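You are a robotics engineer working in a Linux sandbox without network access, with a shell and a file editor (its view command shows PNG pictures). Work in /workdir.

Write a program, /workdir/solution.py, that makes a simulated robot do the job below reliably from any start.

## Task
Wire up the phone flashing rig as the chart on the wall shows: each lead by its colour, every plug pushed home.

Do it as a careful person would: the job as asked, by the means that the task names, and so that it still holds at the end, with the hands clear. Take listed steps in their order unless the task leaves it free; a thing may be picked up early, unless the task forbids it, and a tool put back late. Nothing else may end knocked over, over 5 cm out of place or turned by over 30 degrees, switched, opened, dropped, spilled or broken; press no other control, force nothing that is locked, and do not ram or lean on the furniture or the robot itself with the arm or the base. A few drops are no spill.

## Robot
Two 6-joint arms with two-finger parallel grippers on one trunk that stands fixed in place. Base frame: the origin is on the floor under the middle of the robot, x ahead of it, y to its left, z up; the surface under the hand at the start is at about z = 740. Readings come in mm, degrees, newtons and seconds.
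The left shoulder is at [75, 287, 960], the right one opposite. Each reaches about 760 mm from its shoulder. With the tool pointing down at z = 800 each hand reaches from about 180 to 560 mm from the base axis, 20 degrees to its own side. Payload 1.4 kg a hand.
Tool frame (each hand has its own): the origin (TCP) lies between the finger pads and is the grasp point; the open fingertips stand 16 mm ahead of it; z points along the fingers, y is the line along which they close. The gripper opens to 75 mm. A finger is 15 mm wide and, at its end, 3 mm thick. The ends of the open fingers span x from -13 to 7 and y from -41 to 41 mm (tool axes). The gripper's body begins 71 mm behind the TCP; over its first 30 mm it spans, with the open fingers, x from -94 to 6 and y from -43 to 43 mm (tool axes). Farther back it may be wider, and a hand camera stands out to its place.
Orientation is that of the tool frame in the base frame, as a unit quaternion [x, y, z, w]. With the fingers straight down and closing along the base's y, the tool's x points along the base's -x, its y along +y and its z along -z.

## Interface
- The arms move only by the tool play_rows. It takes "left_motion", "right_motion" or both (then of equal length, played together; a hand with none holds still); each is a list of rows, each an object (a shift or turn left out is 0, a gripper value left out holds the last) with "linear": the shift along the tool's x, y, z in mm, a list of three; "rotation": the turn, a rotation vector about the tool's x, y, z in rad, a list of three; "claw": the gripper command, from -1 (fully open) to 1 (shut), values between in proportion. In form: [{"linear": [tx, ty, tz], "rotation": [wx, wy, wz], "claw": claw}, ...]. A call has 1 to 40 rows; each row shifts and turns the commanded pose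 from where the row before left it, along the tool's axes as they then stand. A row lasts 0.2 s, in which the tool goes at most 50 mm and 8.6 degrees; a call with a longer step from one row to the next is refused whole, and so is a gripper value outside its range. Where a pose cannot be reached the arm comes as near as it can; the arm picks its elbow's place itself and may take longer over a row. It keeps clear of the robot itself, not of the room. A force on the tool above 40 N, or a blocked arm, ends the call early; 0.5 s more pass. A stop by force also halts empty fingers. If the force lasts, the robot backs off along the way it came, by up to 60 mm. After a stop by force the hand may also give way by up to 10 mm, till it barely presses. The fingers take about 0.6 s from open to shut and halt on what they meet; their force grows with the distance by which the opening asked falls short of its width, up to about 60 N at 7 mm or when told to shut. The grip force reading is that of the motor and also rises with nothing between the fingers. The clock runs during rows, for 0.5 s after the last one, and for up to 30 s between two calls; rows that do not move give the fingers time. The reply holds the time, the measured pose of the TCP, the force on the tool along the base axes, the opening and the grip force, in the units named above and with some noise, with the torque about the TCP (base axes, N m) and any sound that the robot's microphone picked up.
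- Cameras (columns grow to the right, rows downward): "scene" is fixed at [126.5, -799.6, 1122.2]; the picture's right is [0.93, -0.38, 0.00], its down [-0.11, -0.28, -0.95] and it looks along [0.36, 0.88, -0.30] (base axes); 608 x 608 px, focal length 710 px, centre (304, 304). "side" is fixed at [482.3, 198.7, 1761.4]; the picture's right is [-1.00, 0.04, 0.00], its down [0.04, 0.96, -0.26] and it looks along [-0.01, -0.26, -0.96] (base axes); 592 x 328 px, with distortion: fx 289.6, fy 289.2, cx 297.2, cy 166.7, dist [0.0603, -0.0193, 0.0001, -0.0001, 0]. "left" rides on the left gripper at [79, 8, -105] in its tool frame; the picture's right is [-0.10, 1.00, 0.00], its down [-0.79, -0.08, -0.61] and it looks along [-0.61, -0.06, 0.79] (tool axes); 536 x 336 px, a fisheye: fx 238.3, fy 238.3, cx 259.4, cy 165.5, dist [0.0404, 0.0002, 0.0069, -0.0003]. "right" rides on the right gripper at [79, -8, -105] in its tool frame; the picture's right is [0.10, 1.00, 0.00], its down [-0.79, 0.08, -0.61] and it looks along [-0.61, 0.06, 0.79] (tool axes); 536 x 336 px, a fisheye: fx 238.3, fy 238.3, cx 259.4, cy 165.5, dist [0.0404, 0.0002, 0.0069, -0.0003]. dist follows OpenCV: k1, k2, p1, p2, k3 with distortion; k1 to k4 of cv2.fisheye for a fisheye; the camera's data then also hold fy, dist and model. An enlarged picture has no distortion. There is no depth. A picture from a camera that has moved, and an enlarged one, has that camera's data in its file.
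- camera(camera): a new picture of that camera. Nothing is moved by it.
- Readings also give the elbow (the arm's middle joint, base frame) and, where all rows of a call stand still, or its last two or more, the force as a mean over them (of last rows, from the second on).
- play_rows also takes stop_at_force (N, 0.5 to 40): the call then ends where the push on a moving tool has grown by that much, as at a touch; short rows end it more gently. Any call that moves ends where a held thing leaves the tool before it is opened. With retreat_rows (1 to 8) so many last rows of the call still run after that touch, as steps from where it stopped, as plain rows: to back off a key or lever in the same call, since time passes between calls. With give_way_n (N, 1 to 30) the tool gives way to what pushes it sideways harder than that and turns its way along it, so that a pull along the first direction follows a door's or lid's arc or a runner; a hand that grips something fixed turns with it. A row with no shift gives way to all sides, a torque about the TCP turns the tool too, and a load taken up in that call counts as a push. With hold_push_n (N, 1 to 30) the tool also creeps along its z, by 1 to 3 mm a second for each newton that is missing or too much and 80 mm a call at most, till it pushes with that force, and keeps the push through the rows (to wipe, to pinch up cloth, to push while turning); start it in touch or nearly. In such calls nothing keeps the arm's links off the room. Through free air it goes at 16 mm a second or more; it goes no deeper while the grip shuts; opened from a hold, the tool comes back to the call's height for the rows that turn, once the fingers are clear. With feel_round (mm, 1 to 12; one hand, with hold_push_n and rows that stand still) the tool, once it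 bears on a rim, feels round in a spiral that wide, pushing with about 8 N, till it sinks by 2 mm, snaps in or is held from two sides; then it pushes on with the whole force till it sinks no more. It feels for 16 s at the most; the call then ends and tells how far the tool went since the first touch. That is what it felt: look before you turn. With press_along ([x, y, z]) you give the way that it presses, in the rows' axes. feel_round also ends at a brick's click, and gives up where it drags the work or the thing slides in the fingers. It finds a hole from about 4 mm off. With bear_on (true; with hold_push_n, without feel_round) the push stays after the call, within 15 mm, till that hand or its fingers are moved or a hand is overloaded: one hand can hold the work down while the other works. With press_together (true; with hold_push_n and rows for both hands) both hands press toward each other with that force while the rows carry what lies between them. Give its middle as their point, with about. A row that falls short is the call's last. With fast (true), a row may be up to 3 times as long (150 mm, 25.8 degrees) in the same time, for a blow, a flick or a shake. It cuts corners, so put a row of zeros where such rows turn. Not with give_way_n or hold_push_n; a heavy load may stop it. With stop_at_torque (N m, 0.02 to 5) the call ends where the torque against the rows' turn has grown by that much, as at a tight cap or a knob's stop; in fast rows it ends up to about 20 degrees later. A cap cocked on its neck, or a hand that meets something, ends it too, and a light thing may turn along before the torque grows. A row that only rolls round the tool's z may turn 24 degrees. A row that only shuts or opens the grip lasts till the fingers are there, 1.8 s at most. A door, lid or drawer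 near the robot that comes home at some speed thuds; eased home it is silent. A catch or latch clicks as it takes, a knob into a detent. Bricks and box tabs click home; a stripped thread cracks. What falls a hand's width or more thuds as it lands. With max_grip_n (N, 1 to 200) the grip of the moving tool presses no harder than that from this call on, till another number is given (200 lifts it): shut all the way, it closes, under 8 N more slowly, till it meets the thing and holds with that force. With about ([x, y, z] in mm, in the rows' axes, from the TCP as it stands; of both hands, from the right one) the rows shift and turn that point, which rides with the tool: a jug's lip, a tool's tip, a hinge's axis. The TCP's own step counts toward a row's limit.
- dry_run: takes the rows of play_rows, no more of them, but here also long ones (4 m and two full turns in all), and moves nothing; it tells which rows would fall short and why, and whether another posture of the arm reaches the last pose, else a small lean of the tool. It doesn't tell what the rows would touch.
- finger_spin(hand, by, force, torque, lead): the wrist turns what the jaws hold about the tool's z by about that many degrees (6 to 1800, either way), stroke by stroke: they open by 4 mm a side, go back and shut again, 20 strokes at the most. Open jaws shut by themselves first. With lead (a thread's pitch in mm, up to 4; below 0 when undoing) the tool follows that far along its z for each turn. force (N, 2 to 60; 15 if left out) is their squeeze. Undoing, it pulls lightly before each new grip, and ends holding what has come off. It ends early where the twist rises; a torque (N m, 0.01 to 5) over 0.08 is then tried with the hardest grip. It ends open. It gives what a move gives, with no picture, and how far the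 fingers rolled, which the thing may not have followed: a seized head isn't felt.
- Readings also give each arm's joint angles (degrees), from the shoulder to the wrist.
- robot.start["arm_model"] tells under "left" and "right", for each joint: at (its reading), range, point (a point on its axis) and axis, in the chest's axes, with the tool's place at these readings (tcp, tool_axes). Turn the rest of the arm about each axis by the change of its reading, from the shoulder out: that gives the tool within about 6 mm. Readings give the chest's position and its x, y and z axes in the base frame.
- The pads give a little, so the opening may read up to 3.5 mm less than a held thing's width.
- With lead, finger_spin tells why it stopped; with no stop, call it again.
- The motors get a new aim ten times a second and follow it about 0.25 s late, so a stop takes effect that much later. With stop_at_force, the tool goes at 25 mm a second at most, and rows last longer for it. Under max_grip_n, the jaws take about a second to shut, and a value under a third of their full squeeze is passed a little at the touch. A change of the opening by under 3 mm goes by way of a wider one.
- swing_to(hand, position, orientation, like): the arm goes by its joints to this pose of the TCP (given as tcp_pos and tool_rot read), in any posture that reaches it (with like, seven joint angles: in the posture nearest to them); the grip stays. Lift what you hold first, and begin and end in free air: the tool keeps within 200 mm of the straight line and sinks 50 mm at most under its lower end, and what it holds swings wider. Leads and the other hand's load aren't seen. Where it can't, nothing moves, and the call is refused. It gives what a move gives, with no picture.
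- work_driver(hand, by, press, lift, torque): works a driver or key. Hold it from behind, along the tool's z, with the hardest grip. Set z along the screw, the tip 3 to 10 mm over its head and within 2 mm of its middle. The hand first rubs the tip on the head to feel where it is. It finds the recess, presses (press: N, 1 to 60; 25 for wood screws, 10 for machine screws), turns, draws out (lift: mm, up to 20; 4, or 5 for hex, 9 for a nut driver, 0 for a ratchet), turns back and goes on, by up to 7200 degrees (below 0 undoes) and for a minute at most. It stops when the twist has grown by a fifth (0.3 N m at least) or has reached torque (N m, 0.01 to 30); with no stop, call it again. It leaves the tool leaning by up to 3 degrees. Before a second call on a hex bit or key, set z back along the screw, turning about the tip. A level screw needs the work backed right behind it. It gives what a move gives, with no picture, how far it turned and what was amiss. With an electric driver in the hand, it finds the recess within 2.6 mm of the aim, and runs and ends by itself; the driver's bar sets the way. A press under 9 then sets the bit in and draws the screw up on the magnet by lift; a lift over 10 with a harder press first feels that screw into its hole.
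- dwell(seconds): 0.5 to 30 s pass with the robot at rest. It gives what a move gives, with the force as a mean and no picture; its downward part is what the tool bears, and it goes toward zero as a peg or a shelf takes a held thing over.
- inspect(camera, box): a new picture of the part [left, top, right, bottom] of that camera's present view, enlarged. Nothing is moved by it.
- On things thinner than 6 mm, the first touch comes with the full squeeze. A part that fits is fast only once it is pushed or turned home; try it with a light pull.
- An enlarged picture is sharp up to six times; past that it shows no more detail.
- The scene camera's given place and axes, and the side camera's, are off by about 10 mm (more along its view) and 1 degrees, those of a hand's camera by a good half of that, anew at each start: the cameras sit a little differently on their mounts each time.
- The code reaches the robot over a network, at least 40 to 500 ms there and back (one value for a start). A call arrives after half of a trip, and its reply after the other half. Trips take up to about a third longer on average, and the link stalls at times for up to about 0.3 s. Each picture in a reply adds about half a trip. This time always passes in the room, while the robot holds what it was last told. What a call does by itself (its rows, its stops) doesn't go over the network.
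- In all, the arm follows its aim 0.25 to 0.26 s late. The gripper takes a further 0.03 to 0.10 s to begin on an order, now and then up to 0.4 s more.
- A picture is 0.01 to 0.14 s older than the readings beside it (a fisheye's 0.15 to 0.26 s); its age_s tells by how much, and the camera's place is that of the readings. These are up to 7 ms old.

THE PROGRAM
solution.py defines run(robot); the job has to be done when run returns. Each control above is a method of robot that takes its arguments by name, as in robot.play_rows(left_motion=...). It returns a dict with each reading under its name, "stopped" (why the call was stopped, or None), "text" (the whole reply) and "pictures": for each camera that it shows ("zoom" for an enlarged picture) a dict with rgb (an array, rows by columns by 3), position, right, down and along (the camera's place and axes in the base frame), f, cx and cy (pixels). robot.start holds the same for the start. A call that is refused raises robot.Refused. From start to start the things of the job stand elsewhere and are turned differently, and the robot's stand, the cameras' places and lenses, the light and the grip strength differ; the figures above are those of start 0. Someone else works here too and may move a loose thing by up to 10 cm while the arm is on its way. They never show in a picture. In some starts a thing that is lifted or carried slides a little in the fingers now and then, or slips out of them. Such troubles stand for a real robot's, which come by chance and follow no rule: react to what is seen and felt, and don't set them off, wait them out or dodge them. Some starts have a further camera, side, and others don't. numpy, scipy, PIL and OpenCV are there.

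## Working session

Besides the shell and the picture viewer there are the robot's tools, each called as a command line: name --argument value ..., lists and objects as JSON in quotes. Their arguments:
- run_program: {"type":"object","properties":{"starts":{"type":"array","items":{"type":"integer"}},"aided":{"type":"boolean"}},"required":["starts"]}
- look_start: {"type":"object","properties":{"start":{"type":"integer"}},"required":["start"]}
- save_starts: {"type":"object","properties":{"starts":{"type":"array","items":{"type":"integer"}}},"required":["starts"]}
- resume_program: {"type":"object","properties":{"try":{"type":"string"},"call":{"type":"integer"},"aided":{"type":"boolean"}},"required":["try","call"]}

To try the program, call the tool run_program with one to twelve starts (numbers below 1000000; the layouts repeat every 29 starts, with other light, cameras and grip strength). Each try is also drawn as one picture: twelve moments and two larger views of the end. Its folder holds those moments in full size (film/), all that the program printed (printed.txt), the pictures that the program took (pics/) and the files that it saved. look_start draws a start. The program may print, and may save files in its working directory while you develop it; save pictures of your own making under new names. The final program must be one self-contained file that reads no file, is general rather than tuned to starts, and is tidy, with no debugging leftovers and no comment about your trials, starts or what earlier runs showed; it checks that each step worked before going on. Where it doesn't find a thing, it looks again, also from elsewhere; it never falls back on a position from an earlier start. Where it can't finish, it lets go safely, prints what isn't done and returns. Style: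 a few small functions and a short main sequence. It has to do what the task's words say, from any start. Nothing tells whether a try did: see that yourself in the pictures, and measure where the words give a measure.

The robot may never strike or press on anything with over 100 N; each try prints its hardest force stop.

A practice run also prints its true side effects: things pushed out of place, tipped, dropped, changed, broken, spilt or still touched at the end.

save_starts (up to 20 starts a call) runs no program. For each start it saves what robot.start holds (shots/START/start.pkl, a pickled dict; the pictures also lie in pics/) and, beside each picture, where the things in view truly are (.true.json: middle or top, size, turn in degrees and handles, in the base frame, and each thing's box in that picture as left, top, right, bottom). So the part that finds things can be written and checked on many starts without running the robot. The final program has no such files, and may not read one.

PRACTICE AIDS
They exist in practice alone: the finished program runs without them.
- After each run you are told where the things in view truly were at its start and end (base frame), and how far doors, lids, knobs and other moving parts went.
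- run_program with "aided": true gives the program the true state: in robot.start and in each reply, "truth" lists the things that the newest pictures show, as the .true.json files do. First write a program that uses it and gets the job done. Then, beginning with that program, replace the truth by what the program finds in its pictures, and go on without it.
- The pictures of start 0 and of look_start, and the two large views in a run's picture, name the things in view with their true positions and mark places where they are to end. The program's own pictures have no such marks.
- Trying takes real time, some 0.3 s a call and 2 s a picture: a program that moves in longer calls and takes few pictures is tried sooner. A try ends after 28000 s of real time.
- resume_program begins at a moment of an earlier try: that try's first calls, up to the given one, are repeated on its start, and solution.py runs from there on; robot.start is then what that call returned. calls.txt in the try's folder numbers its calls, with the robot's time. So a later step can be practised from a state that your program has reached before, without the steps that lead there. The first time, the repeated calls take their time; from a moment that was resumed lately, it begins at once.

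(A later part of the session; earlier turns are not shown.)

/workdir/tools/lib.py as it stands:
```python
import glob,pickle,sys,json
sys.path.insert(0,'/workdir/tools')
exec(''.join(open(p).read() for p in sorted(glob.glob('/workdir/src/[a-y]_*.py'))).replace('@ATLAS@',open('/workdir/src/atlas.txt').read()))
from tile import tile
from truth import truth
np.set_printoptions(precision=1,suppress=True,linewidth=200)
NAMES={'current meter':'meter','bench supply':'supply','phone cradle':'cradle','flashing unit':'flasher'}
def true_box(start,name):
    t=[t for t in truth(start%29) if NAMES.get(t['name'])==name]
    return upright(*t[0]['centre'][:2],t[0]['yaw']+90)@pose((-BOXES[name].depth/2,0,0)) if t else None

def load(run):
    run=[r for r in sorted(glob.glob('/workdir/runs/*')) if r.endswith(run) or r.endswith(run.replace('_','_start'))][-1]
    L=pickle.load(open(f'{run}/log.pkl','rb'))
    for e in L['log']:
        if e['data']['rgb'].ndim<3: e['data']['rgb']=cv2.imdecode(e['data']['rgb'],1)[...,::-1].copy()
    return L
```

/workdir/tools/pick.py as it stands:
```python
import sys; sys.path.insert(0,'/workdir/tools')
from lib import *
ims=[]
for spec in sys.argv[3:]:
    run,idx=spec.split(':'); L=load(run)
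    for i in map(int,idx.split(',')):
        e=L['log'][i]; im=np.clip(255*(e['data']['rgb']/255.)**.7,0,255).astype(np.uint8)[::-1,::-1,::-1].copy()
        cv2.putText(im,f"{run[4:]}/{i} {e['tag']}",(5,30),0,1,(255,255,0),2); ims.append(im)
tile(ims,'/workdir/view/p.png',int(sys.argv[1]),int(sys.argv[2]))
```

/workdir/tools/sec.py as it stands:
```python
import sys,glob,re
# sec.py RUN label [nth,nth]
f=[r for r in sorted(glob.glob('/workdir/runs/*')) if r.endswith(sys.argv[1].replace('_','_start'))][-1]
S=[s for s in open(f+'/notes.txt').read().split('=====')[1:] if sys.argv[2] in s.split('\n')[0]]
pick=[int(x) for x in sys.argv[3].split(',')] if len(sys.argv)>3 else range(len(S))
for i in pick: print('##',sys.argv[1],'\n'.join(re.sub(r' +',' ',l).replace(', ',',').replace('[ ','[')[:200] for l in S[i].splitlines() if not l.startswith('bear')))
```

```bash
cd /workdir && python3 tools/sec.py 024_18 "supply USB" 0,1,2 | cut -c1-150; python3 tools/sec.py 024_7 "cradle PHONE" 0 | cut -c1-150;  python3 tools/sec.py 024_21 "supply USB" 0 | cut -c1-150
```

```text
## 024_18  supply USB t=577.2 real=1525 cpu=75
[115 examine] examine right [(0.59,17)] [384. -10.8 745.3 -0.1 0. 23.3]
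way ('left',(45,0,0,0)) clutter 0 over False
[116 high] [117 low] found [0.1 -0.6 -0.3] guess [384.3 -11.4 745.1] fit [381.2 -13.2 746.6 -0.1 0. 23.4] 0.64
down [-0.5 -2.5 -0.2 0.4 -0.5 -0.3] [0.4,1.5,1.9]
[118 down] gap 15.9 [0.9,0.3,3.3]
lifted [-105.5 -51. 15.3 1.2 -0.1 24.5] [1.1,-3.0,-1.4] [-0.02,-0.02,0.05] 15.9
[119 lifted] way [-125.3 -1.3 101.8 -0.2 -0.6 25. ] [2.0,-1.3,-2.6] [0.0,-0.09,0.01] 15.6
way [-61.2 1.5 102. 1. -1.4 -0.3] [1.7,-1.1,0.0] [0.02,0.02,0.01] 15.6
[120 above] panel [2.2 1. -1.9 -0.1 0.1 -0.5] (83,93,108)
[122 held] [123 held] held [-0. 0.5 0.5 0. -1.5 0. ] 0.74
panel [-1.6 -1.1 2.4 0.2 -0.4 0.1] (62,66,108)
panel [-0.2 0.6 -0.1 0. -0.1 -0.2] (54,58,108)
[cp453] near [-12.1 -0.8 0.5 -0.1 -2.6 0. ] [-1.0,1.0,0.3] [-0.01,-0.02,0.04] 15.6
felt [-9.6,-0.3,-1.2] None ['ch: [3.4,1.0,-1.3]']
press 10 False [0.2 -0.2 -0. -0.1 0. 0.1] [-11.4,1.5,-0.7] [-0.01,0.13,0.01]
let up [4.4 -0. -1. -0.6 2. 0.1] [-1.4,1.1,2.2] [-0.07,0.01,-0.01]
after [-0.6 1.1 -14.7 8. 10.7 -3.3] [-1.4,1.1,2.2] [-0.07,0.01,-0.01] 15.6
panel [1.6 -1.2 0.7 -0.2 0.2 1. ] (52,57,108)
entered True 7.46 3.29 -12.38
[127 failed] [128 held] [129 held] held [-0. -0.5 0. 0. -1. 0. ] 0.75
panel [-0.8 -2.6 -0.7 0.1 -0.1 -0.1] (57,61,108)
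panel [0.5 2. 0. 0. -0.1 0. ] (57,61,108)
[cp474] near [-11.7 -0.2 0. 0. -2.5 -0.2] [0.0,0.7,-0.1] [-0.04,-0.02,0.01] 15.6
felt [-15.9,4.4,1.1] None ['ch: [2.3,-0.3,0.1]']
press 10 False [-0.2 0.6 -0. -0.5 0. -0.6] [-8.5,-3.1,-1.6] [0.13,-0.1,0.05]
let up [2.3 -0.8 -1.1 -0.8 1. -1.1] [-4.7,1.1,1.5] [-0.05,-0.25,0.03]
let up [7.1 0.7 -1.1 -1.2 2.1 -0.4] [-0.4,0.4,2.4] [-0.06,-0.08,-0.04]
after [-4.8 1.1 -11. 6.3 13. -1.3] [-0.4,0.4,2.4] [-0.06,-0.08,-0.04] 15.6
panel [-0.1 0.1 0.5 -0.3 0.4 -0.2] (48,56,108)
entered True 5.63 1.01 -7.98
[133 failed] trouble in insert the plug would not go in 15.6 [1.9,-1.0,-0.4]
[134 trouble] TROUBLE the plug would not go in
## 024_18  supply USB t=726.6 real=2007 cpu=80
[137 examine] examine right [(0.2,17)] [411.3 -25.2 744.6 0.5 0.1 -66.8]
[141 examine] examine left [(0.39,17)] [417.4 -27.5 745. -0.1 0.1 -51.1]
[144 examine] examine right [(0.53,17)] [417.4 -26.9 743.7 -0.1 0.5 -60. ]
way ('left',(45,0,0,0)) clutter 0 over False
[145 high] [146 low] found [15.7 -8.2 1.3] guess [415.6 -39.1 748.5] fit [415.4 -39. 747.7 -0.8 3.7 -63. ] 0.33
down [-2. 0.6 -1.3 0. -0.4 0. ] [-5.8,4.3,8.3]
eased [-1.9 0.6 -1.6 0. -0.4 0. ] [-3.5,3.2,7.6]
[147 down] gap 8.9 [-2.6,1.7,4.3]
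TROUBLE the fingers did not shut on the plug as they should
## 024_18  supply USB t=801.2 real=2149 cpu=86
[150 examine] examine right [(0.19,17)] [422.8 -20.6 744.8 0.3 0. -36.4]
[154 examine] examine left [(0.39,17)] [424.2 -27.3 744.9 -0.1 0.1 -50.5]
[157 examine] examine right [(0.43,17)] [423.9 -25.8 744.5 0.1 0.4 -57.5]
way ('left',(45,0,0,0)) clutter 0 over False
relay left 4.5 [-83.7 -16.2 -2.3 0. 0. 32. ] Grasp(tilt=45,skew=0,lean=0,flipped=0) to [363.9 -25.8 744.5 -0. -0. -107.5] 12
down [-1.7 -0.3 0.7 0.3 -1. -0.4] [-2.9,1.5,8.4]
eased [-1.8 -0.4 0.5 0.3 -1. -0.4] [-0.8,0.3,2.9]
[158 down] gap 3.5 [-0.7,0.3,3.0]
[161 examine] examine right [(0.7,17)] [402. -20.5 745.2 -0.4 0.2 -56.6]
way ('left',(45,0,0,0)) clutter 0 over False
[162 high] [163 low] found [5. 0.3 -0.2] guess [402.5 -20.3 748.1] fit [400.4 -20.8 748. -1.7 0.4 -57.4] 0.26
down [-2.3 1.1 1.2 -0.4 -0.9 0.3] [-1.2,1.7,3.9]
[164 down] gap 16.1 [-1.5,0.4,4.2]
lifted [-92.4 -56.4 6.9 0.9 2.5 -55.7] [-0.9,0.6,-1.5] [-0.04,-0.04,-0.01] 16.1
[165 lifted] way [-139.8 -26.3 101.6 0.7 1.9 -55.8] [2.0,-0.6,-2.7] [-0.07,-0.08,0.0] 16.1
way [-56.8 2.8 101.6 0.4 -2.2 -0. ] [-1.0,1.4,0.1] [0.0,-0.02,-0.05] 16.1
[166 above] panel [0.5 -1.7 -3. 0.1 0.1 -0. ] (77,86,108)
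[168 held] [169 held] held [-0. 0.8 6.6 0. 0. 0. ] 0.56
panel [0. 1.1 2.4 0. -0.5 0.1] (53,57,108)
panel [-0.5 1.2 -0.3 -0. -0. -0. ] (56,60,108)
[cp641] near [-11.5 -0.1 1. -0.2 -2.4 0.1] [-3.1,2.7,1.5] [-0.02,0.0,0.01] 16.1
felt [-14.5,3.7,2.3] None ['uch: [4.1,4.5,2.1]']
press 10 False [0.7 0.8 -0.1 -0.5 0.2 -0.1] [-10.1,1.6,0.1] [-0.27,-0.6,-0.07]
let up [2.5 1.1 -1.3 -1.1 0.7 0.2] [-2.4,-0.5,-0.6] [-0.02,-0.08,-0.12]
after [-2.1 5. -3.5 7.2 13.3 -1.7] [-2.4,-0.5,-0.6] [-0.02,-0.08,-0.12] 16.1
panel [0.3 -0.1 1.4 -0.1 0.4 -0.1] (44,48,108)
entered True 7.94 5.29 -1.2
[173 failed] [174 held] [175 held] held [-0. -0.1 -0.1 0. 0.5 0. ] 0.55
panel [-0.4 -1.6 -0.9 0.2 -0.3 0.2] (54,58,108)
panel [0.5 1.4 -0.1 0. -0.1 -0.1] (55,59,108)
[cp660] near [-12.2 -0.2 -0.4 -0.1 -2.4 -0. ] [-0.8,1.2,-0.1] [-0.01,-0.01,-0.03] 16.1
felt [-13.0,5.7,-3.0] None ['uch: [4.0,3.8,0.2]']
press 10 False [1.5 2.8 0.4 -0.9 0.8 0.6] [-11.6,-0.8,3.2] [-0.07,-0.78,-0.38]
let up [3.3 2. -1.8 -1.2 1.4 1.3] [-1.7,1.0,1.8] [-0.1,-0.15,-0.08]
after [-3.7 3.1 -5.6 9.1 13.4 -2.9] [-1.7,1.0,1.8] [-0.1,-0.15,-0.08] 16.3
panel [0.3 -0.2 0.7 -0.2 0.4 0.1] (45,49,108)
entered True 6.22 3.74 -2.57
[179 failed] trouble in insert the plug would not go in 16.3 [0.8,-0.7,-0.6]
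[180 trouble] TROUBLE the plug would not go in
## 024_7  cradle PHONE t=563.9 real=1549 cpu=72
[107 examine] examine right [(0.8,14)] [389.8 33.2 743.2 3.9 2.3 57.3]
way ('right',(45,0,0,0)) clutter 135 over True
[108 high] [109 low] found [-0.4 -1.4 1.3] guess [390.9 32.5 744.2] fit [390.9 33.8 742.9 1.1 3.2 57.2] 0.59
part [-10. 0. -7.2 -0.1 -0.5 -0.2] [-0.7,-1.0,0.5]
[110 part] down [-5.8 -1.6 -0.3 0.2 -1.2 -0.2] [-2.7,-2.7,7.5]
[111 down] gap 13.7 [-3.3,-2.2,5.3]
lifted [-160.6 210.3 -13.7 0.8 3.7 60.8] [-0.6,-0.7,-1.2] [0.05,-0.02,-0.03] 13.7
[112 lifted] way [-152.2 152.2 76.8 0.8 3.7 60.7] [-0.6,0.8,-1.3] [0.01,-0.03,0.0] 13.7
way [-49.7 1.1 81.5 0.7 -3.1 0.7] [-1.0,-0.2,-0.7] [0.01,-0.05,-0.01] 13.7
[113 above] panel [2. 1.2 -3.5 -0.3 2.7 -0.7] (51,57,74)
[115 held] [116 held] held [-0.3 0.5 -2.5 0. 8. 0. ] 0.66
panel [-1.9 -0. 2.8 0. -0.4 0. ] (44,45,74)
panel [-1.1 2. -0.3 0.3 -0.5 0.5] (56,57,74)
[cp418] near [-8.1 0.4 1.1 0.1 -2.7 -0.1] [-1.0,0.4,-0.7] [0.03,0.02,-0.03] 13.6
felt [-13.2,-1.2,1.6] None ['h: [3.0,-0.1,-0.9]']
press 10 False [0.5 -0.9 -0. -0.2 0.3 0.4] [-7.9,1.6,-0.6] [0.09,0.06,0.02]
let up [3.3 0.8 0.2 -0.3 1.1 1.3] [-0.6,0.0,1.2] [0.01,-0.01,-0.03]
after [-1.3 1.1 -15.7 -2.9 12.9 2.4] [-0.6,0.0,1.2] [0.01,-0.01,-0.03] 14.0
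panel [0.8 -1.8 -0.2 -0.3 0.5 -0.3] (43,46,74)
entered True 4.95 1.87 -12.02
[120 failed] [121 held] [122 held] held [-0. 0.2 0.3 0. -1. 0. ] 0.68
panel [0.3 0.8 0.6 0.3 -0.3 0.3] (54,55,74)
panel [-0.5 -0.8 -0.4 -0.1 0.1 -0.1] (56,57,74)
[cp439] near [-8.5 0.1 -0.3 -0.1 -2.6 0.1] [-0.5,0.4,0.5] [0.03,0.0,0.0] 13.9
felt [-12.6,0.0,2.5] None ['ch: [3.5,0.0,-0.9]']
press 10 False [-0.2 -0.1 -0.4 0.2 0.1 -0.2] [-4.2,2.1,0.5] [-0.05,0.27,-0.06]
let up [1.6 1.4 -0.6 0.1 0.8 -0.2] [-5.8,-1.6,0.2] [-0.06,0.05,0.0]
let up [5.2 0. -0.5 0.5 1.7 -0.7] [-0.6,0.2,-0.1] [0.02,-0.05,-0.01]
after [-3.4 -1.7 -18. -5.5 15. 2.3] [-0.6,0.2,-0.1] [0.02,-0.05,-0.01] 13.1
panel [0.3 0. -0.3 -0.3 0.2 -0.3] (44,47,74)
entered True 3.89 -2.59 -13.44
[126 failed] trouble in insert the plug would not go in 13.1 [1.8,0.6,0.4]
[127 trouble] TROUBLE the plug would not go in
## 024_21  supply USB t=532.7 real=1398 cpu=75
[114 examine] examine right [(0.8,17)] [465.4 -115.3 745.8 0.3 -0.6 41.8]
way ('right',(45,0,0,0)) clutter 88 over True
[115 high] [116 low] found [2.9 0.2 -0.8] guess [465.4 -115.3 746.7] fit [463.3 -117. 747.2 0.1 0.4 41.7] 0.7
part [-9.5 -0.2 -7.9 0.3 -0.3 -0.2] [0.0,-0.1,1.5]
[117 part] down [-3.2 -1.3 3.3 0. -1.3 -0.4] [-0.9,-0.3,2.4]
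[118 down] gap 15.7 [-0.8,0.4,1.3]
lifted [-62.3 -93.7 18.7 -1.1 -0. 38.9] [3.6,0.9,-4.0] [0.03,0.08,-0.06] 15.8
[119 lifted] way [-100.4 -57.9 91.8 -2.6 2.7 37.1] [5.0,-3.3,-11.0] [-0.22,0.21,-0.34] 15.8
way [-59.5 19.1 115.1 1.5 -2.3 2.8] [-1.5,-4.5,-7.1] [-0.15,0.19,-0.07] 15.4
[120 above] panel [5.6 3.7 2.7 1.2 -0.1 -0.8] (52,61,108)
[122 held] [123 held] held [-0. 0.1 -4.3 0. -0.5 0. ] 0.79
panel [-0.5 -4.2 1.2 -0.6 -0.4 -0.1] (38,43,108)
panel [0.8 -1.1 0.3 0. 0.1 -0.2] (45,49,108)
[cp459] near [-12.2 -0.2 -0.7 0.1 -2.5 -0.1] [-3.8,-0.4,0.3] [0.03,0.02,-0.02] 15.4
felt [-12.1,0.5,-0.7] None ['ch: [4.2,0.1,-0.7]']
press 10 False [0.4 0.6 -0. -0.1 0. 0.1] [-11.4,-1.0,-0.6] [-0.02,0.16,-0.03]
let up [11.4 0. 2.1 0.6 3.1 0.2] [-2.1,0.4,2.2] [0.0,-0.04,-0.03]
after [-15.2 -0.2 -18.7 -3.8 13.4 3. ] [-2.1,0.4,2.2] [0.0,-0.04,-0.03] 15.4
panel [-0.8 -0.9 0.8 -0.4 0.2 -0.6] (42,43,108)
entered True -3.64 -0.56 -15.86
[127 failed] [128 held] [129 held] held [-0.5 -0.8 -1.2 0. 11. 0. ] 0.56
panel [0.5 1.8 -0.7 0.3 -0.3 0.6] (50,53,108)
panel [-0.7 -0.5 -1. 0. 0.2 -0. ] (46,47,108)
[cp483] near [-11.7 0.5 -0.2 -0.1 -2.6 0.2] [-1.7,-1.2,0.6] [0.0,-0.03,-0.02] 15.4
felt [-17.2,-7.0,8.4] None ['uch: [3.2,0.1,0.0]']
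press 10 False [-0.3 -1.6 -0.1 0.3 -0.1 0.9] [-6.8,2.2,1.2] [0.22,0.03,0.13]
let up [0.6 -0.7 -0.8 0. 0.1 1.1] [-3.4,-0.3,0.0] [0.11,-0.05,0.0]
after [-5. -0.4 -2.5 -3.2 0.3 0.2] [-3.4,-0.3,0.0] [0.11,-0.05,0.0] 15.4
panel [0.3 -0.6 0.2 -0. 0.1 0.2] (38,40,108)
entered True 4.59 0.19 -2.7
panel [1.2 -0.6 -0.3 -0. -0. -0. ] (70,84,108)
panel [-0. 0. 0. 0. -0. 0.] (70,84,108)
[135 seat] panel [-0.4 2.5 -0.5 -0.1 0.2 0. ] (79,89,108)
panel [-0.5 -0.4 0.1 -0.1 0.1 -0. ] (80,90,108)
[138 seat] seat supply USB [-3.3 0.1 -3. -3.2 11. -2.9] 0.66 proud 1.76
reseat 1.76 15.7
press 10 False [-2.8 0.5 1.3 0.1 -0.9 0.6] [-10.7,-1.5,-1.6] [0.09,0.1,-0.06]
press 16 False [-4.8 -0.3 2.6 0.2 -1.3 1.2] [-10.8,-0.5,-3.1] [-0.07,0.33,0.02]
let up [-3.5 -0. 2. 1.1 1.2 1.3] [-7.1,-0.6,5.2] [0.1,-0.13,0.07]
let up [-2.7 0.9 1. 1. 1.2 1.1] [0.1,0.1,1.5] [0.01,-0.05,0.03]
panel [0.7 -1.4 0.4 0.3 -0.3 0.1] (68,81,108)
panel [0. 0. 0. 0. -0. -0.] (67,81,108)
[141 seat] panel [-1.5 2.3 -0.8 -0.3 0.2 0.1] (78,88,108)
panel [0.1 0.1 0.5 0. -0. 0. ] (78,88,108)
[144 seat] seat supply USB [-3.8 0.6 0.3 -0. -5. -2.4] 0.88 proud 2.27
reseat 2.27 15.6
press 10 False [-3.1 -0.8 1.4 0.1 -0.5 0.1] [-8.3,1.2,-1.6] [0.05,0.21,0.03]
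STOP 539 stopped in row 11 (right hand): the arm was blocked; the commanded pose is now the measured one
HEARD 539 snap
press 16 True [-2.3 -1.2 1.5 -0.3 -0.3 -0.6] [-1.0,-0.7,0.1] [0.02,0.04,0.05]
panel [1.8 -2.8 0.2 0.3 -0.2 -0.2] (67,81,108)
panel [-0. 0. 0. 0. -0. 0.] (66,80,108)
[147 seat] panel [-1.2 2.3 -0.1 -0.3 0.2 0. ] (77,87,108)
panel [-0. 0. 0.1 0. -0. 0. ] (77,87,108)
[150 seat] seat supply USB [-1.5 0.1 0.4 -0.5 -4.1 -0. ] 0.87 proud 0.0
```

```bash
cd /workdir && python3 tools/pick.py 5 380 024_18:115,118,122,127,133,147,164,168,173,179 024_7:107,110,111,115,120 024_21:114,117,119,120,122
```

```text
(no output)
```

View /workdir/view/p.png

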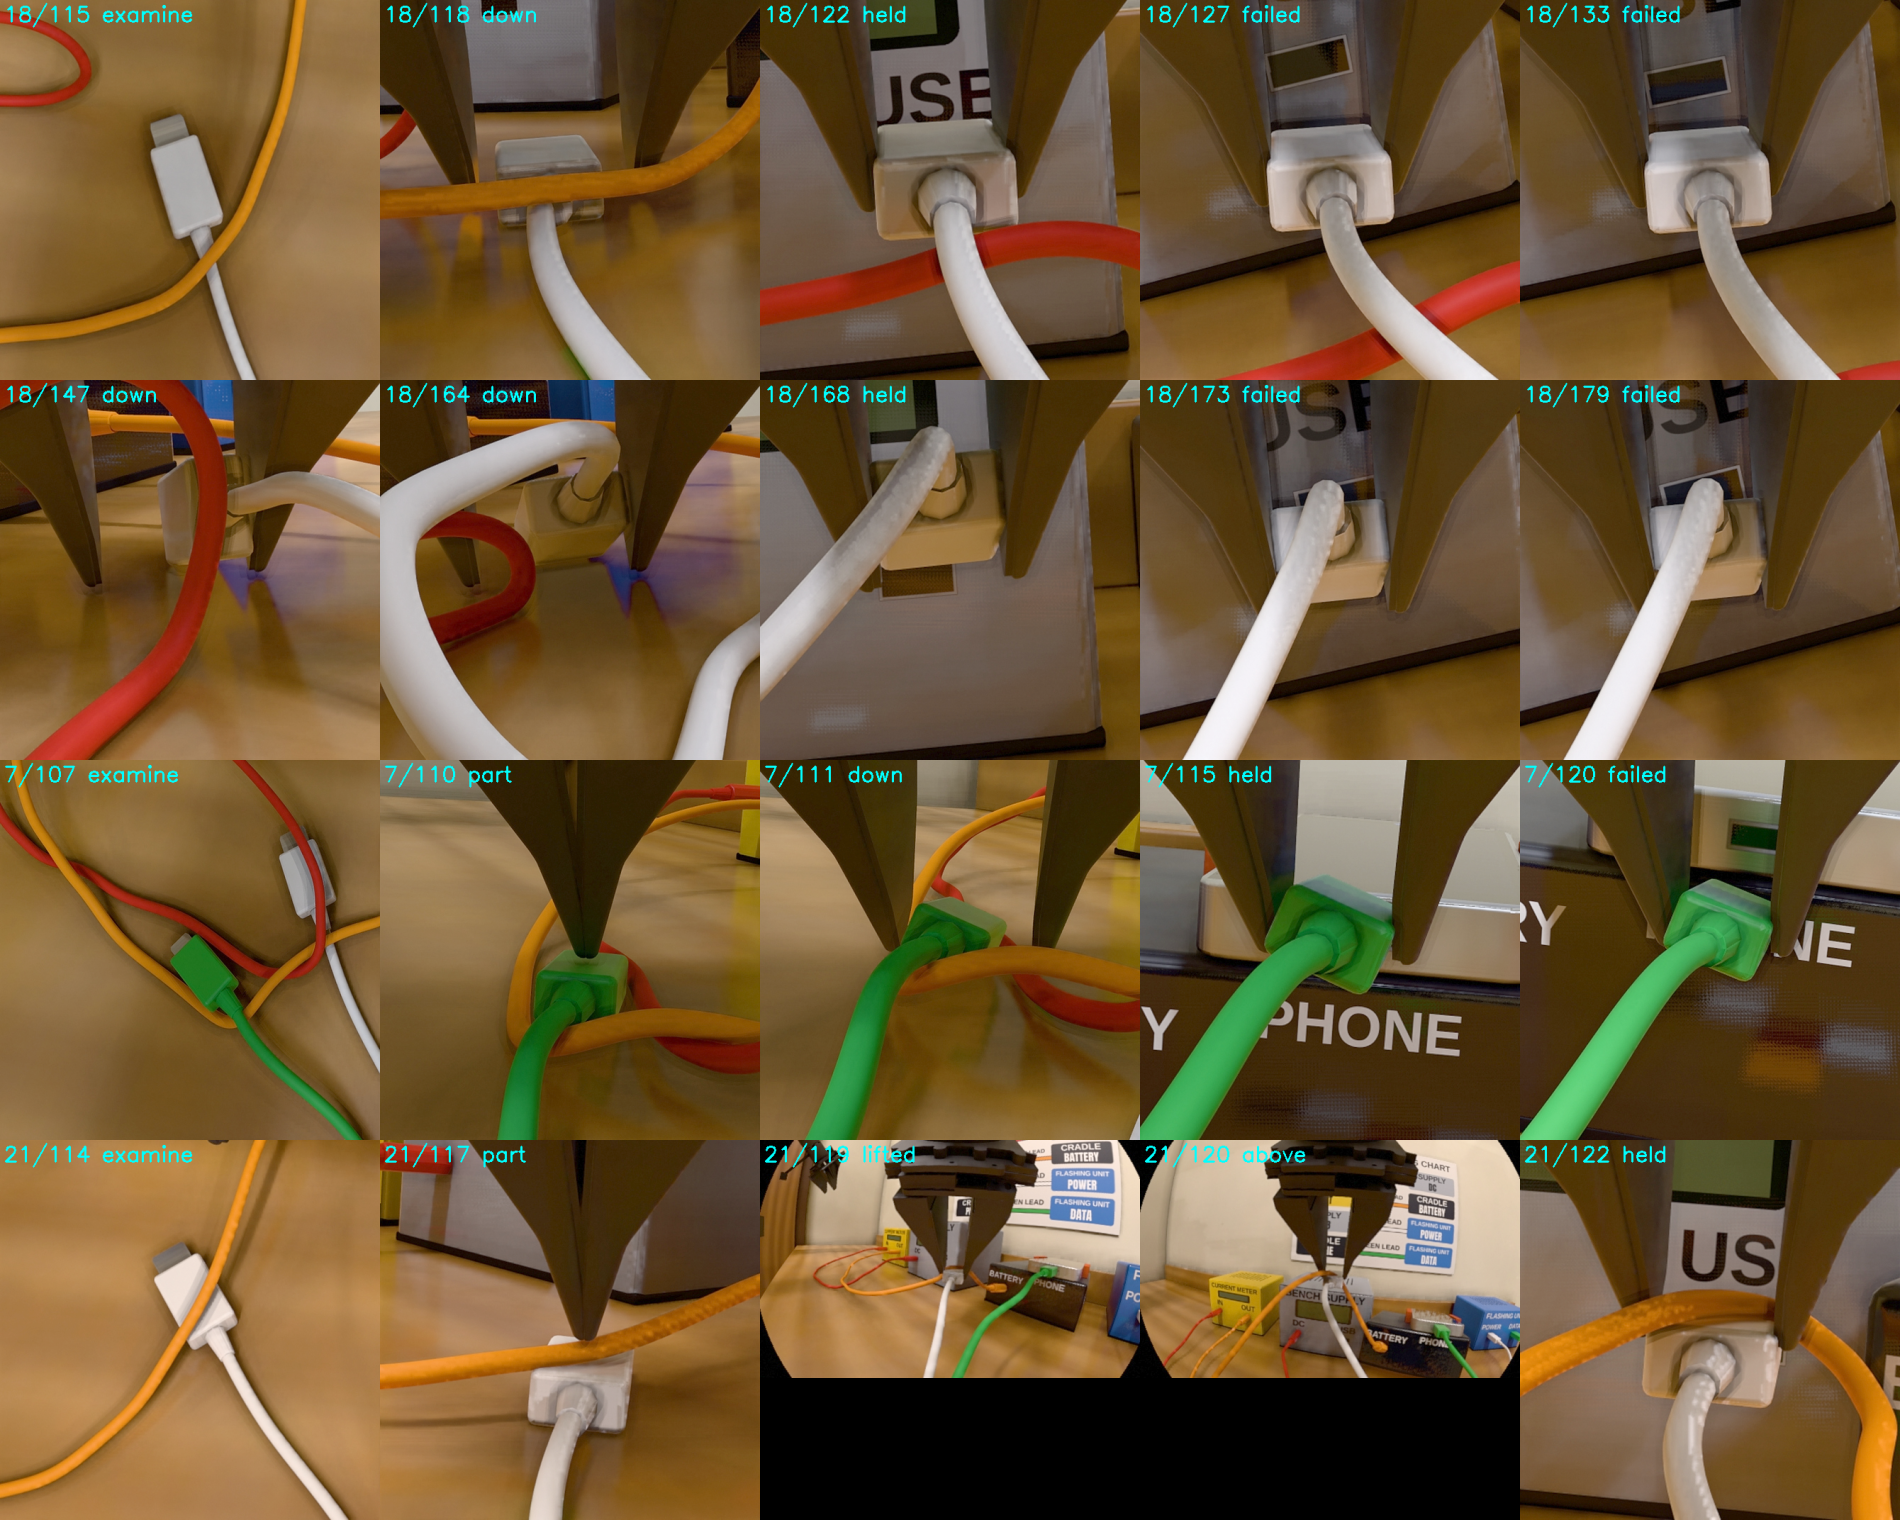

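```bash
cd /workdir && wc -l src/*.py && cat src/a_head.py src/b_hand.py
```

```text
  112 src/a_head.py
  147 src/b_hand.py
  101 src/c_face.py
  108 src/d_calib.py
  191 src/e_plug.py
  108 src/f_plan.py
   62 src/g_find.py
  134 src/h_take.py
  202 src/i_insert.py
   53 src/x_main.py
   68 src/y_log.py
 1286 total
"""Wire up the phone flashing rig: calibrate on the boxes, then fetch each plug and push it home by sight and feel."""
import base64
import lzma
from collections import namedtuple
from itertools import islice, product

import cv2
import numpy as np
from scipy.spatial.transform import Rotation

TABLE = 740.0
CLEAR = 890.0  # a tool at this height passes over the boxes
Box = namedtuple('Box', 'width depth height ink')
BOXES = {'meter': Box(120, 120, 95, -1), 'supply': Box(140, 140, 110, -1),
         'cradle': Box(130, 140, 72, 1), 'flasher': Box(130, 120, 85, 1)}

# The print on the four front panels, 2 px a mm: 0 bare, 1 ink, 2 glass or trim.
PANELS = dict(zip(BOXES, np.frombuffer(lzma.decompress(base64.b64decode('''
@ATLAS@
''')), np.uint8).reshape(4, 184, 280)))


class Trouble(Exception):
    """A step did not work out."""


# ---------------------------------------------------------------- geometry

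def pose(place=(0, 0, 0), turn=(0, 0, 0)):
    """The 4x4 pose at a place, turned by a rotation vector in degrees."""
    matrix = np.eye(4)
    matrix[:3, :3] = cv2.Rodrigues(np.radians(np.asarray(turn, float)))[0]
    matrix[:3, 3] = place
    return matrix


def twist(matrix):
    """A pose as six numbers: its place and its rotation vector in degrees."""
    return np.r_[matrix[:3, 3], Rotation.from_matrix(matrix[:3, :3]).as_rotvec(degrees=True)]


def nudge(six):
    return pose(six[:3], six[3:6])


def inverse(matrix):
    return np.linalg.inv(matrix)


def apply(matrix, points):
    return np.asarray(points, float) @ matrix[:3, :3].T + matrix[:3, 3]


def shifted(matrix, by):
    return pose(by) @ matrix


def raised(tool, height):
    """The tool's pose so far above this one. Fingers that lean to the side are drawn up along their lean."""
    up = (0, 0, 1) - tool[2, 1] * tool[:3, 1]
    return shifted(tool, height * up / up[2])


def distance(one, other, axes=3):
    return np.linalg.norm(one[:axes, 3] - other[:axes, 3])


def heading(matrix):
    return np.degrees(np.arctan2(matrix[1, 0], matrix[0, 0]))


def upright(x, y, yaw, z=TABLE):
    return pose((x, y, z), (0, 0, yaw))


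def aimed(place, yaw, tilt, lean=0):
    """The tool pointing down, tilted forward along the heading yaw and leaning to the side."""
    return pose(place, (0, 0, yaw)) @ pose(turn=(lean, 0, 0)) @ pose(turn=(0, 180 - tilt, 0))


def settle(misses, values, doubts, rounds=12):
    """Robust least squares. The misses come in units of their expected size; the values lie near 0, within their doubts."""
    values, prior = np.array(values, float), np.diag(1 / np.asarray(doubts, float))
    for turn in range(rounds):
        miss = misses(values)
        slopes = np.transpose([(misses(values + step) - miss) / 1e-3 for step in np.eye(len(values)) * 1e-3])
        scale = max(1.5, 2 * np.median(np.abs(miss)) * (turn < rounds / 2))
        weights = 1 / np.sqrt(1 + (miss / scale) ** 2)
        values -= np.linalg.lstsq(np.r_[slopes * weights[:, None], prior], np.r_[miss * weights, prior @ values], rcond=None)[0]
    return values, misses(values)


class Picture:
    """A picture with the pose of its camera."""

    def __init__(self, data, place):
        self.data, self.rgb, self.pose = data, data['rgb'], place

    def project(self, points):
        local, data = apply(inverse(self.pose), points), self.data
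        if data.get('model') == 'fisheye':
            radius = np.hypot(local[..., 0], local[..., 1]) + 1e-9
            angle = np.arctan2(radius, local[..., 2])
            scale = angle * np.polyval([*data['dist'][::-1], 1], angle ** 2) / radius
        else:
            scale = 1 / np.maximum(local[..., 2], 1)
        return local[..., :2] * scale[..., None] * data['f'] + (data['cx'], data['cy'])

    def sample(self, points):
        """The colours seen at a grid of points in space."""
        return cv2.remap(self.rgb, self.project(points).astype(np.float32), None, cv2.INTER_LINEAR)


# ---------------------------------------------------------------- the arms

def rows_for(motion, step):
    """The rows for a straight motion given in the tool's frame, at so many mm a row."""
    shift, turn = np.split(twist(motion), 2)
    count = int(np.clip(np.ceil(max(np.linalg.norm(shift) / step, np.linalg.norm(turn) / 7)), 1, 38))
    return [{'linear': (shift @ pose(turn=turn * i / count)[:3, :3] / count).tolist(),
             'rotation': np.radians(turn / count).tolist()} for i in range(count)]


class Hand:
    """One arm with its camera. Its poses are the readings corrected by the calibration."""
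    JOINTS = [0, 1, 3, 4, 5, 6]
    STIFFNESS = np.array([80, 80, 80, 10, 10, 10])  # N m a radian

    def __init__(self, robot, side):
        self.robot, self.side, self.reply = robot, side, robot.start
        self.sign = 1 if side == 'left' else -1
        model, chest = robot.start['arm_model'][side], np.array(robot.start['chest position'])
        self.zero, self.limits, self.axes, self.pivots = (
            np.array(model[key], float)[self.JOINTS] for key in ('at', 'range', 'axis', 'point'))
        self.pivots += chest
        self.axes /= np.linalg.norm(self.axes, axis=1)[:, None]
        self.flange = pose(chest + model['tcp'], Rotation.from_matrix(np.transpose(model['tool_axes'])).as_rotvec(True))
        data = robot.start['pictures'][side]
        self.lens = data
        self.nominal_mount = inverse(self.read_pose()) @ self.given_camera(data)
        self.mount, self.offsets = self.nominal_mount, np.zeros(6)

    def reading(self, name):
        return self.reply[f'{self.side}_{name}']

    def joints(self):
        return np.array(self.reading('joint angles'))[self.JOINTS]

    def read_pose(self):
        return pose(self.reading('tcp_pos'), Rotation.from_quat(self.reading('tool_rot')).as_rotvec(True))

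    @staticmethod
    def given_camera(data):
        axes = np.transpose([data['right'], data['down'], data['along']])
        return pose(data['position'], Rotation.from_matrix(axes).as_rotvec(True))

    def forward(self, joints):
        """The tool's pose at these joint angles, and how it moves per degree of each."""
        chain, lines = np.eye(4), []
        for axis, pivot, angle in zip(self.axes, self.pivots, joints - self.zero):
            lines.append((chain[:3, :3] @ axis, apply(chain, pivot)))
            turn = pose(turn=axis * angle)
            turn[:3, 3] = pivot - turn[:3, :3] @ pivot
            chain = chain @ turn
        tool = chain @ self.flange
        axes, pivots = np.transpose(lines, (1, 0, 2))
        return tool, np.c_[np.radians(np.cross(axes, tool[:3, 3] - pivots)), axes].T

    def solve(self, goal):
        """The joint readings that bring the tool to the goal, and the degrees left to the nearest joint limit."""
        joints = np.array([0, 30, 90, 40, 90, 0.0])
        for _ in range(40):
            tool, jacobian = self.forward(joints + self.offsets)
            error = np.r_[goal[:3, 3] - tool[:3, 3], twist(goal @ inverse(tool))[3:]]
            if np.abs(error).max() < 0.01:
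                return joints, min((joints - self.limits[:, 0]).min(), (self.limits[:, 1] - joints).min())
            step = np.linalg.lstsq(jacobian, error, rcond=None)[0]
            joints = joints + step * min(1, 20 / np.abs(step).max())
        return joints, -90

    def correction(self, joints, offsets):
        return self.forward(joints + offsets)[0] @ inverse(self.forward(joints)[0])

    def pose(self):
        return self.correction(self.joints(), self.offsets) @ self.read_pose()

    def play(self, rows, **options):
        self.reply = self.robot.play_rows(**{f'{self.side}_motion': rows}, **options)
        return self.reply['stopped']

    def heard(self, sound):
        return sound in str(self.reply.get('heard'))

    def rows_to(self, goal, step):
        end = inverse(self.correction(self.solve(goal)[0], self.offsets)) @ goal
        return rows_for(inverse(self.read_pose()) @ end, step)

    def head_for(self, goal, step):
        """One straight move. It goes on slowly where something slid in the fingers, and after a first stop by force."""
        stops = []
        while stop := self.play(self.rows_to(goal, min(step, 10) if stops else step) + [{}]):
            stops.append(stop)
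            if len(stops) > 8 or sum('left the tool' not in why for why in stops) > 1:
                raise Trouble(f'the {self.side} hand was stopped: {stop}')

    def move(self, goal, within=10.0, step=30.0, tries=5):
        """Go straight to the goal, and take up what the soft joints leave over."""
        for _ in range(tries):
            self.head_for(goal, step)
            miss = twist(inverse(goal) @ self.pose())
            if max(np.linalg.norm(miss[:3]), np.linalg.norm(miss[3:])) < within:
                return
            if np.linalg.norm(self.reading('force')) > 22:
                raise Trouble(f'the {self.side} hand is held back')

    def travel(self, goal, within=10.0):
        """Go to the goal by way of a height that clears the boxes."""
        for place in (self.pose(), goal):
            if place[2, 3] < CLEAR - 15:
                self.move(shifted(place, (0, 0, CLEAR - place[2, 3])), tries=1)
        self.move(goal, within)

    def exert(self, force, point):
        """Push with this force at this point and stay in place: the command shifts by what the soft joints will give."""
        tool, jacobian = self.forward(self.joints())
        torque = np.cross(point - self.pose()[:3, 3], force) / 1000 + self.reading('torque')
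        missing = np.r_[np.degrees(force + self.reading('force')) / 1000, torque]
        bent = self.forward(self.joints() + np.degrees(jacobian.T @ missing / self.STIFFNESS))[0]
        self.play(rows_for(inverse(tool) @ bent, 6) + [{}] * 2)

    def margin(self, *goals):
        """The degrees by which the joints stay within their limits, and short of a stretched elbow, at these goals."""
        return min(min(margin, joints[2] - 20) for joints, margin in map(self.solve, goals))

    def grip(self, gap):
        self.play([{'claw': float(1 - gap / 37.5)}, {}, {}])

    def picture(self, data):
        picture = Picture(data, self.pose() @ self.mount)
        picture.joints, picture.tool = self.joints(), self.read_pose()
        return picture

    def look(self):
        return self.picture(self.robot.camera(camera=self.side)['pictures'][self.side])

    def box_round(self, points):
        """A square of the camera's view that takes in these points."""
        pixels = self.picture(self.lens).project(points)
        size = np.array(self.lens['rgb'].shape[1::-1])
        half = np.clip(np.ptp(pixels, axis=0).max() / 2, 40, size.min() / 2 - 1)
        middle = np.clip((pixels.min(0) + pixels.max(0)) / 2, half, size - half)
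        return np.r_[middle - half, middle + half]

    def zoom(self, points):
        return self.picture(self.enlarge(self.box_round(points)))

    def enlarge(self, box):
        return self.robot.inspect(camera=self.side, box=[int(edge) for edge in box])['pictures']['zoom']
```

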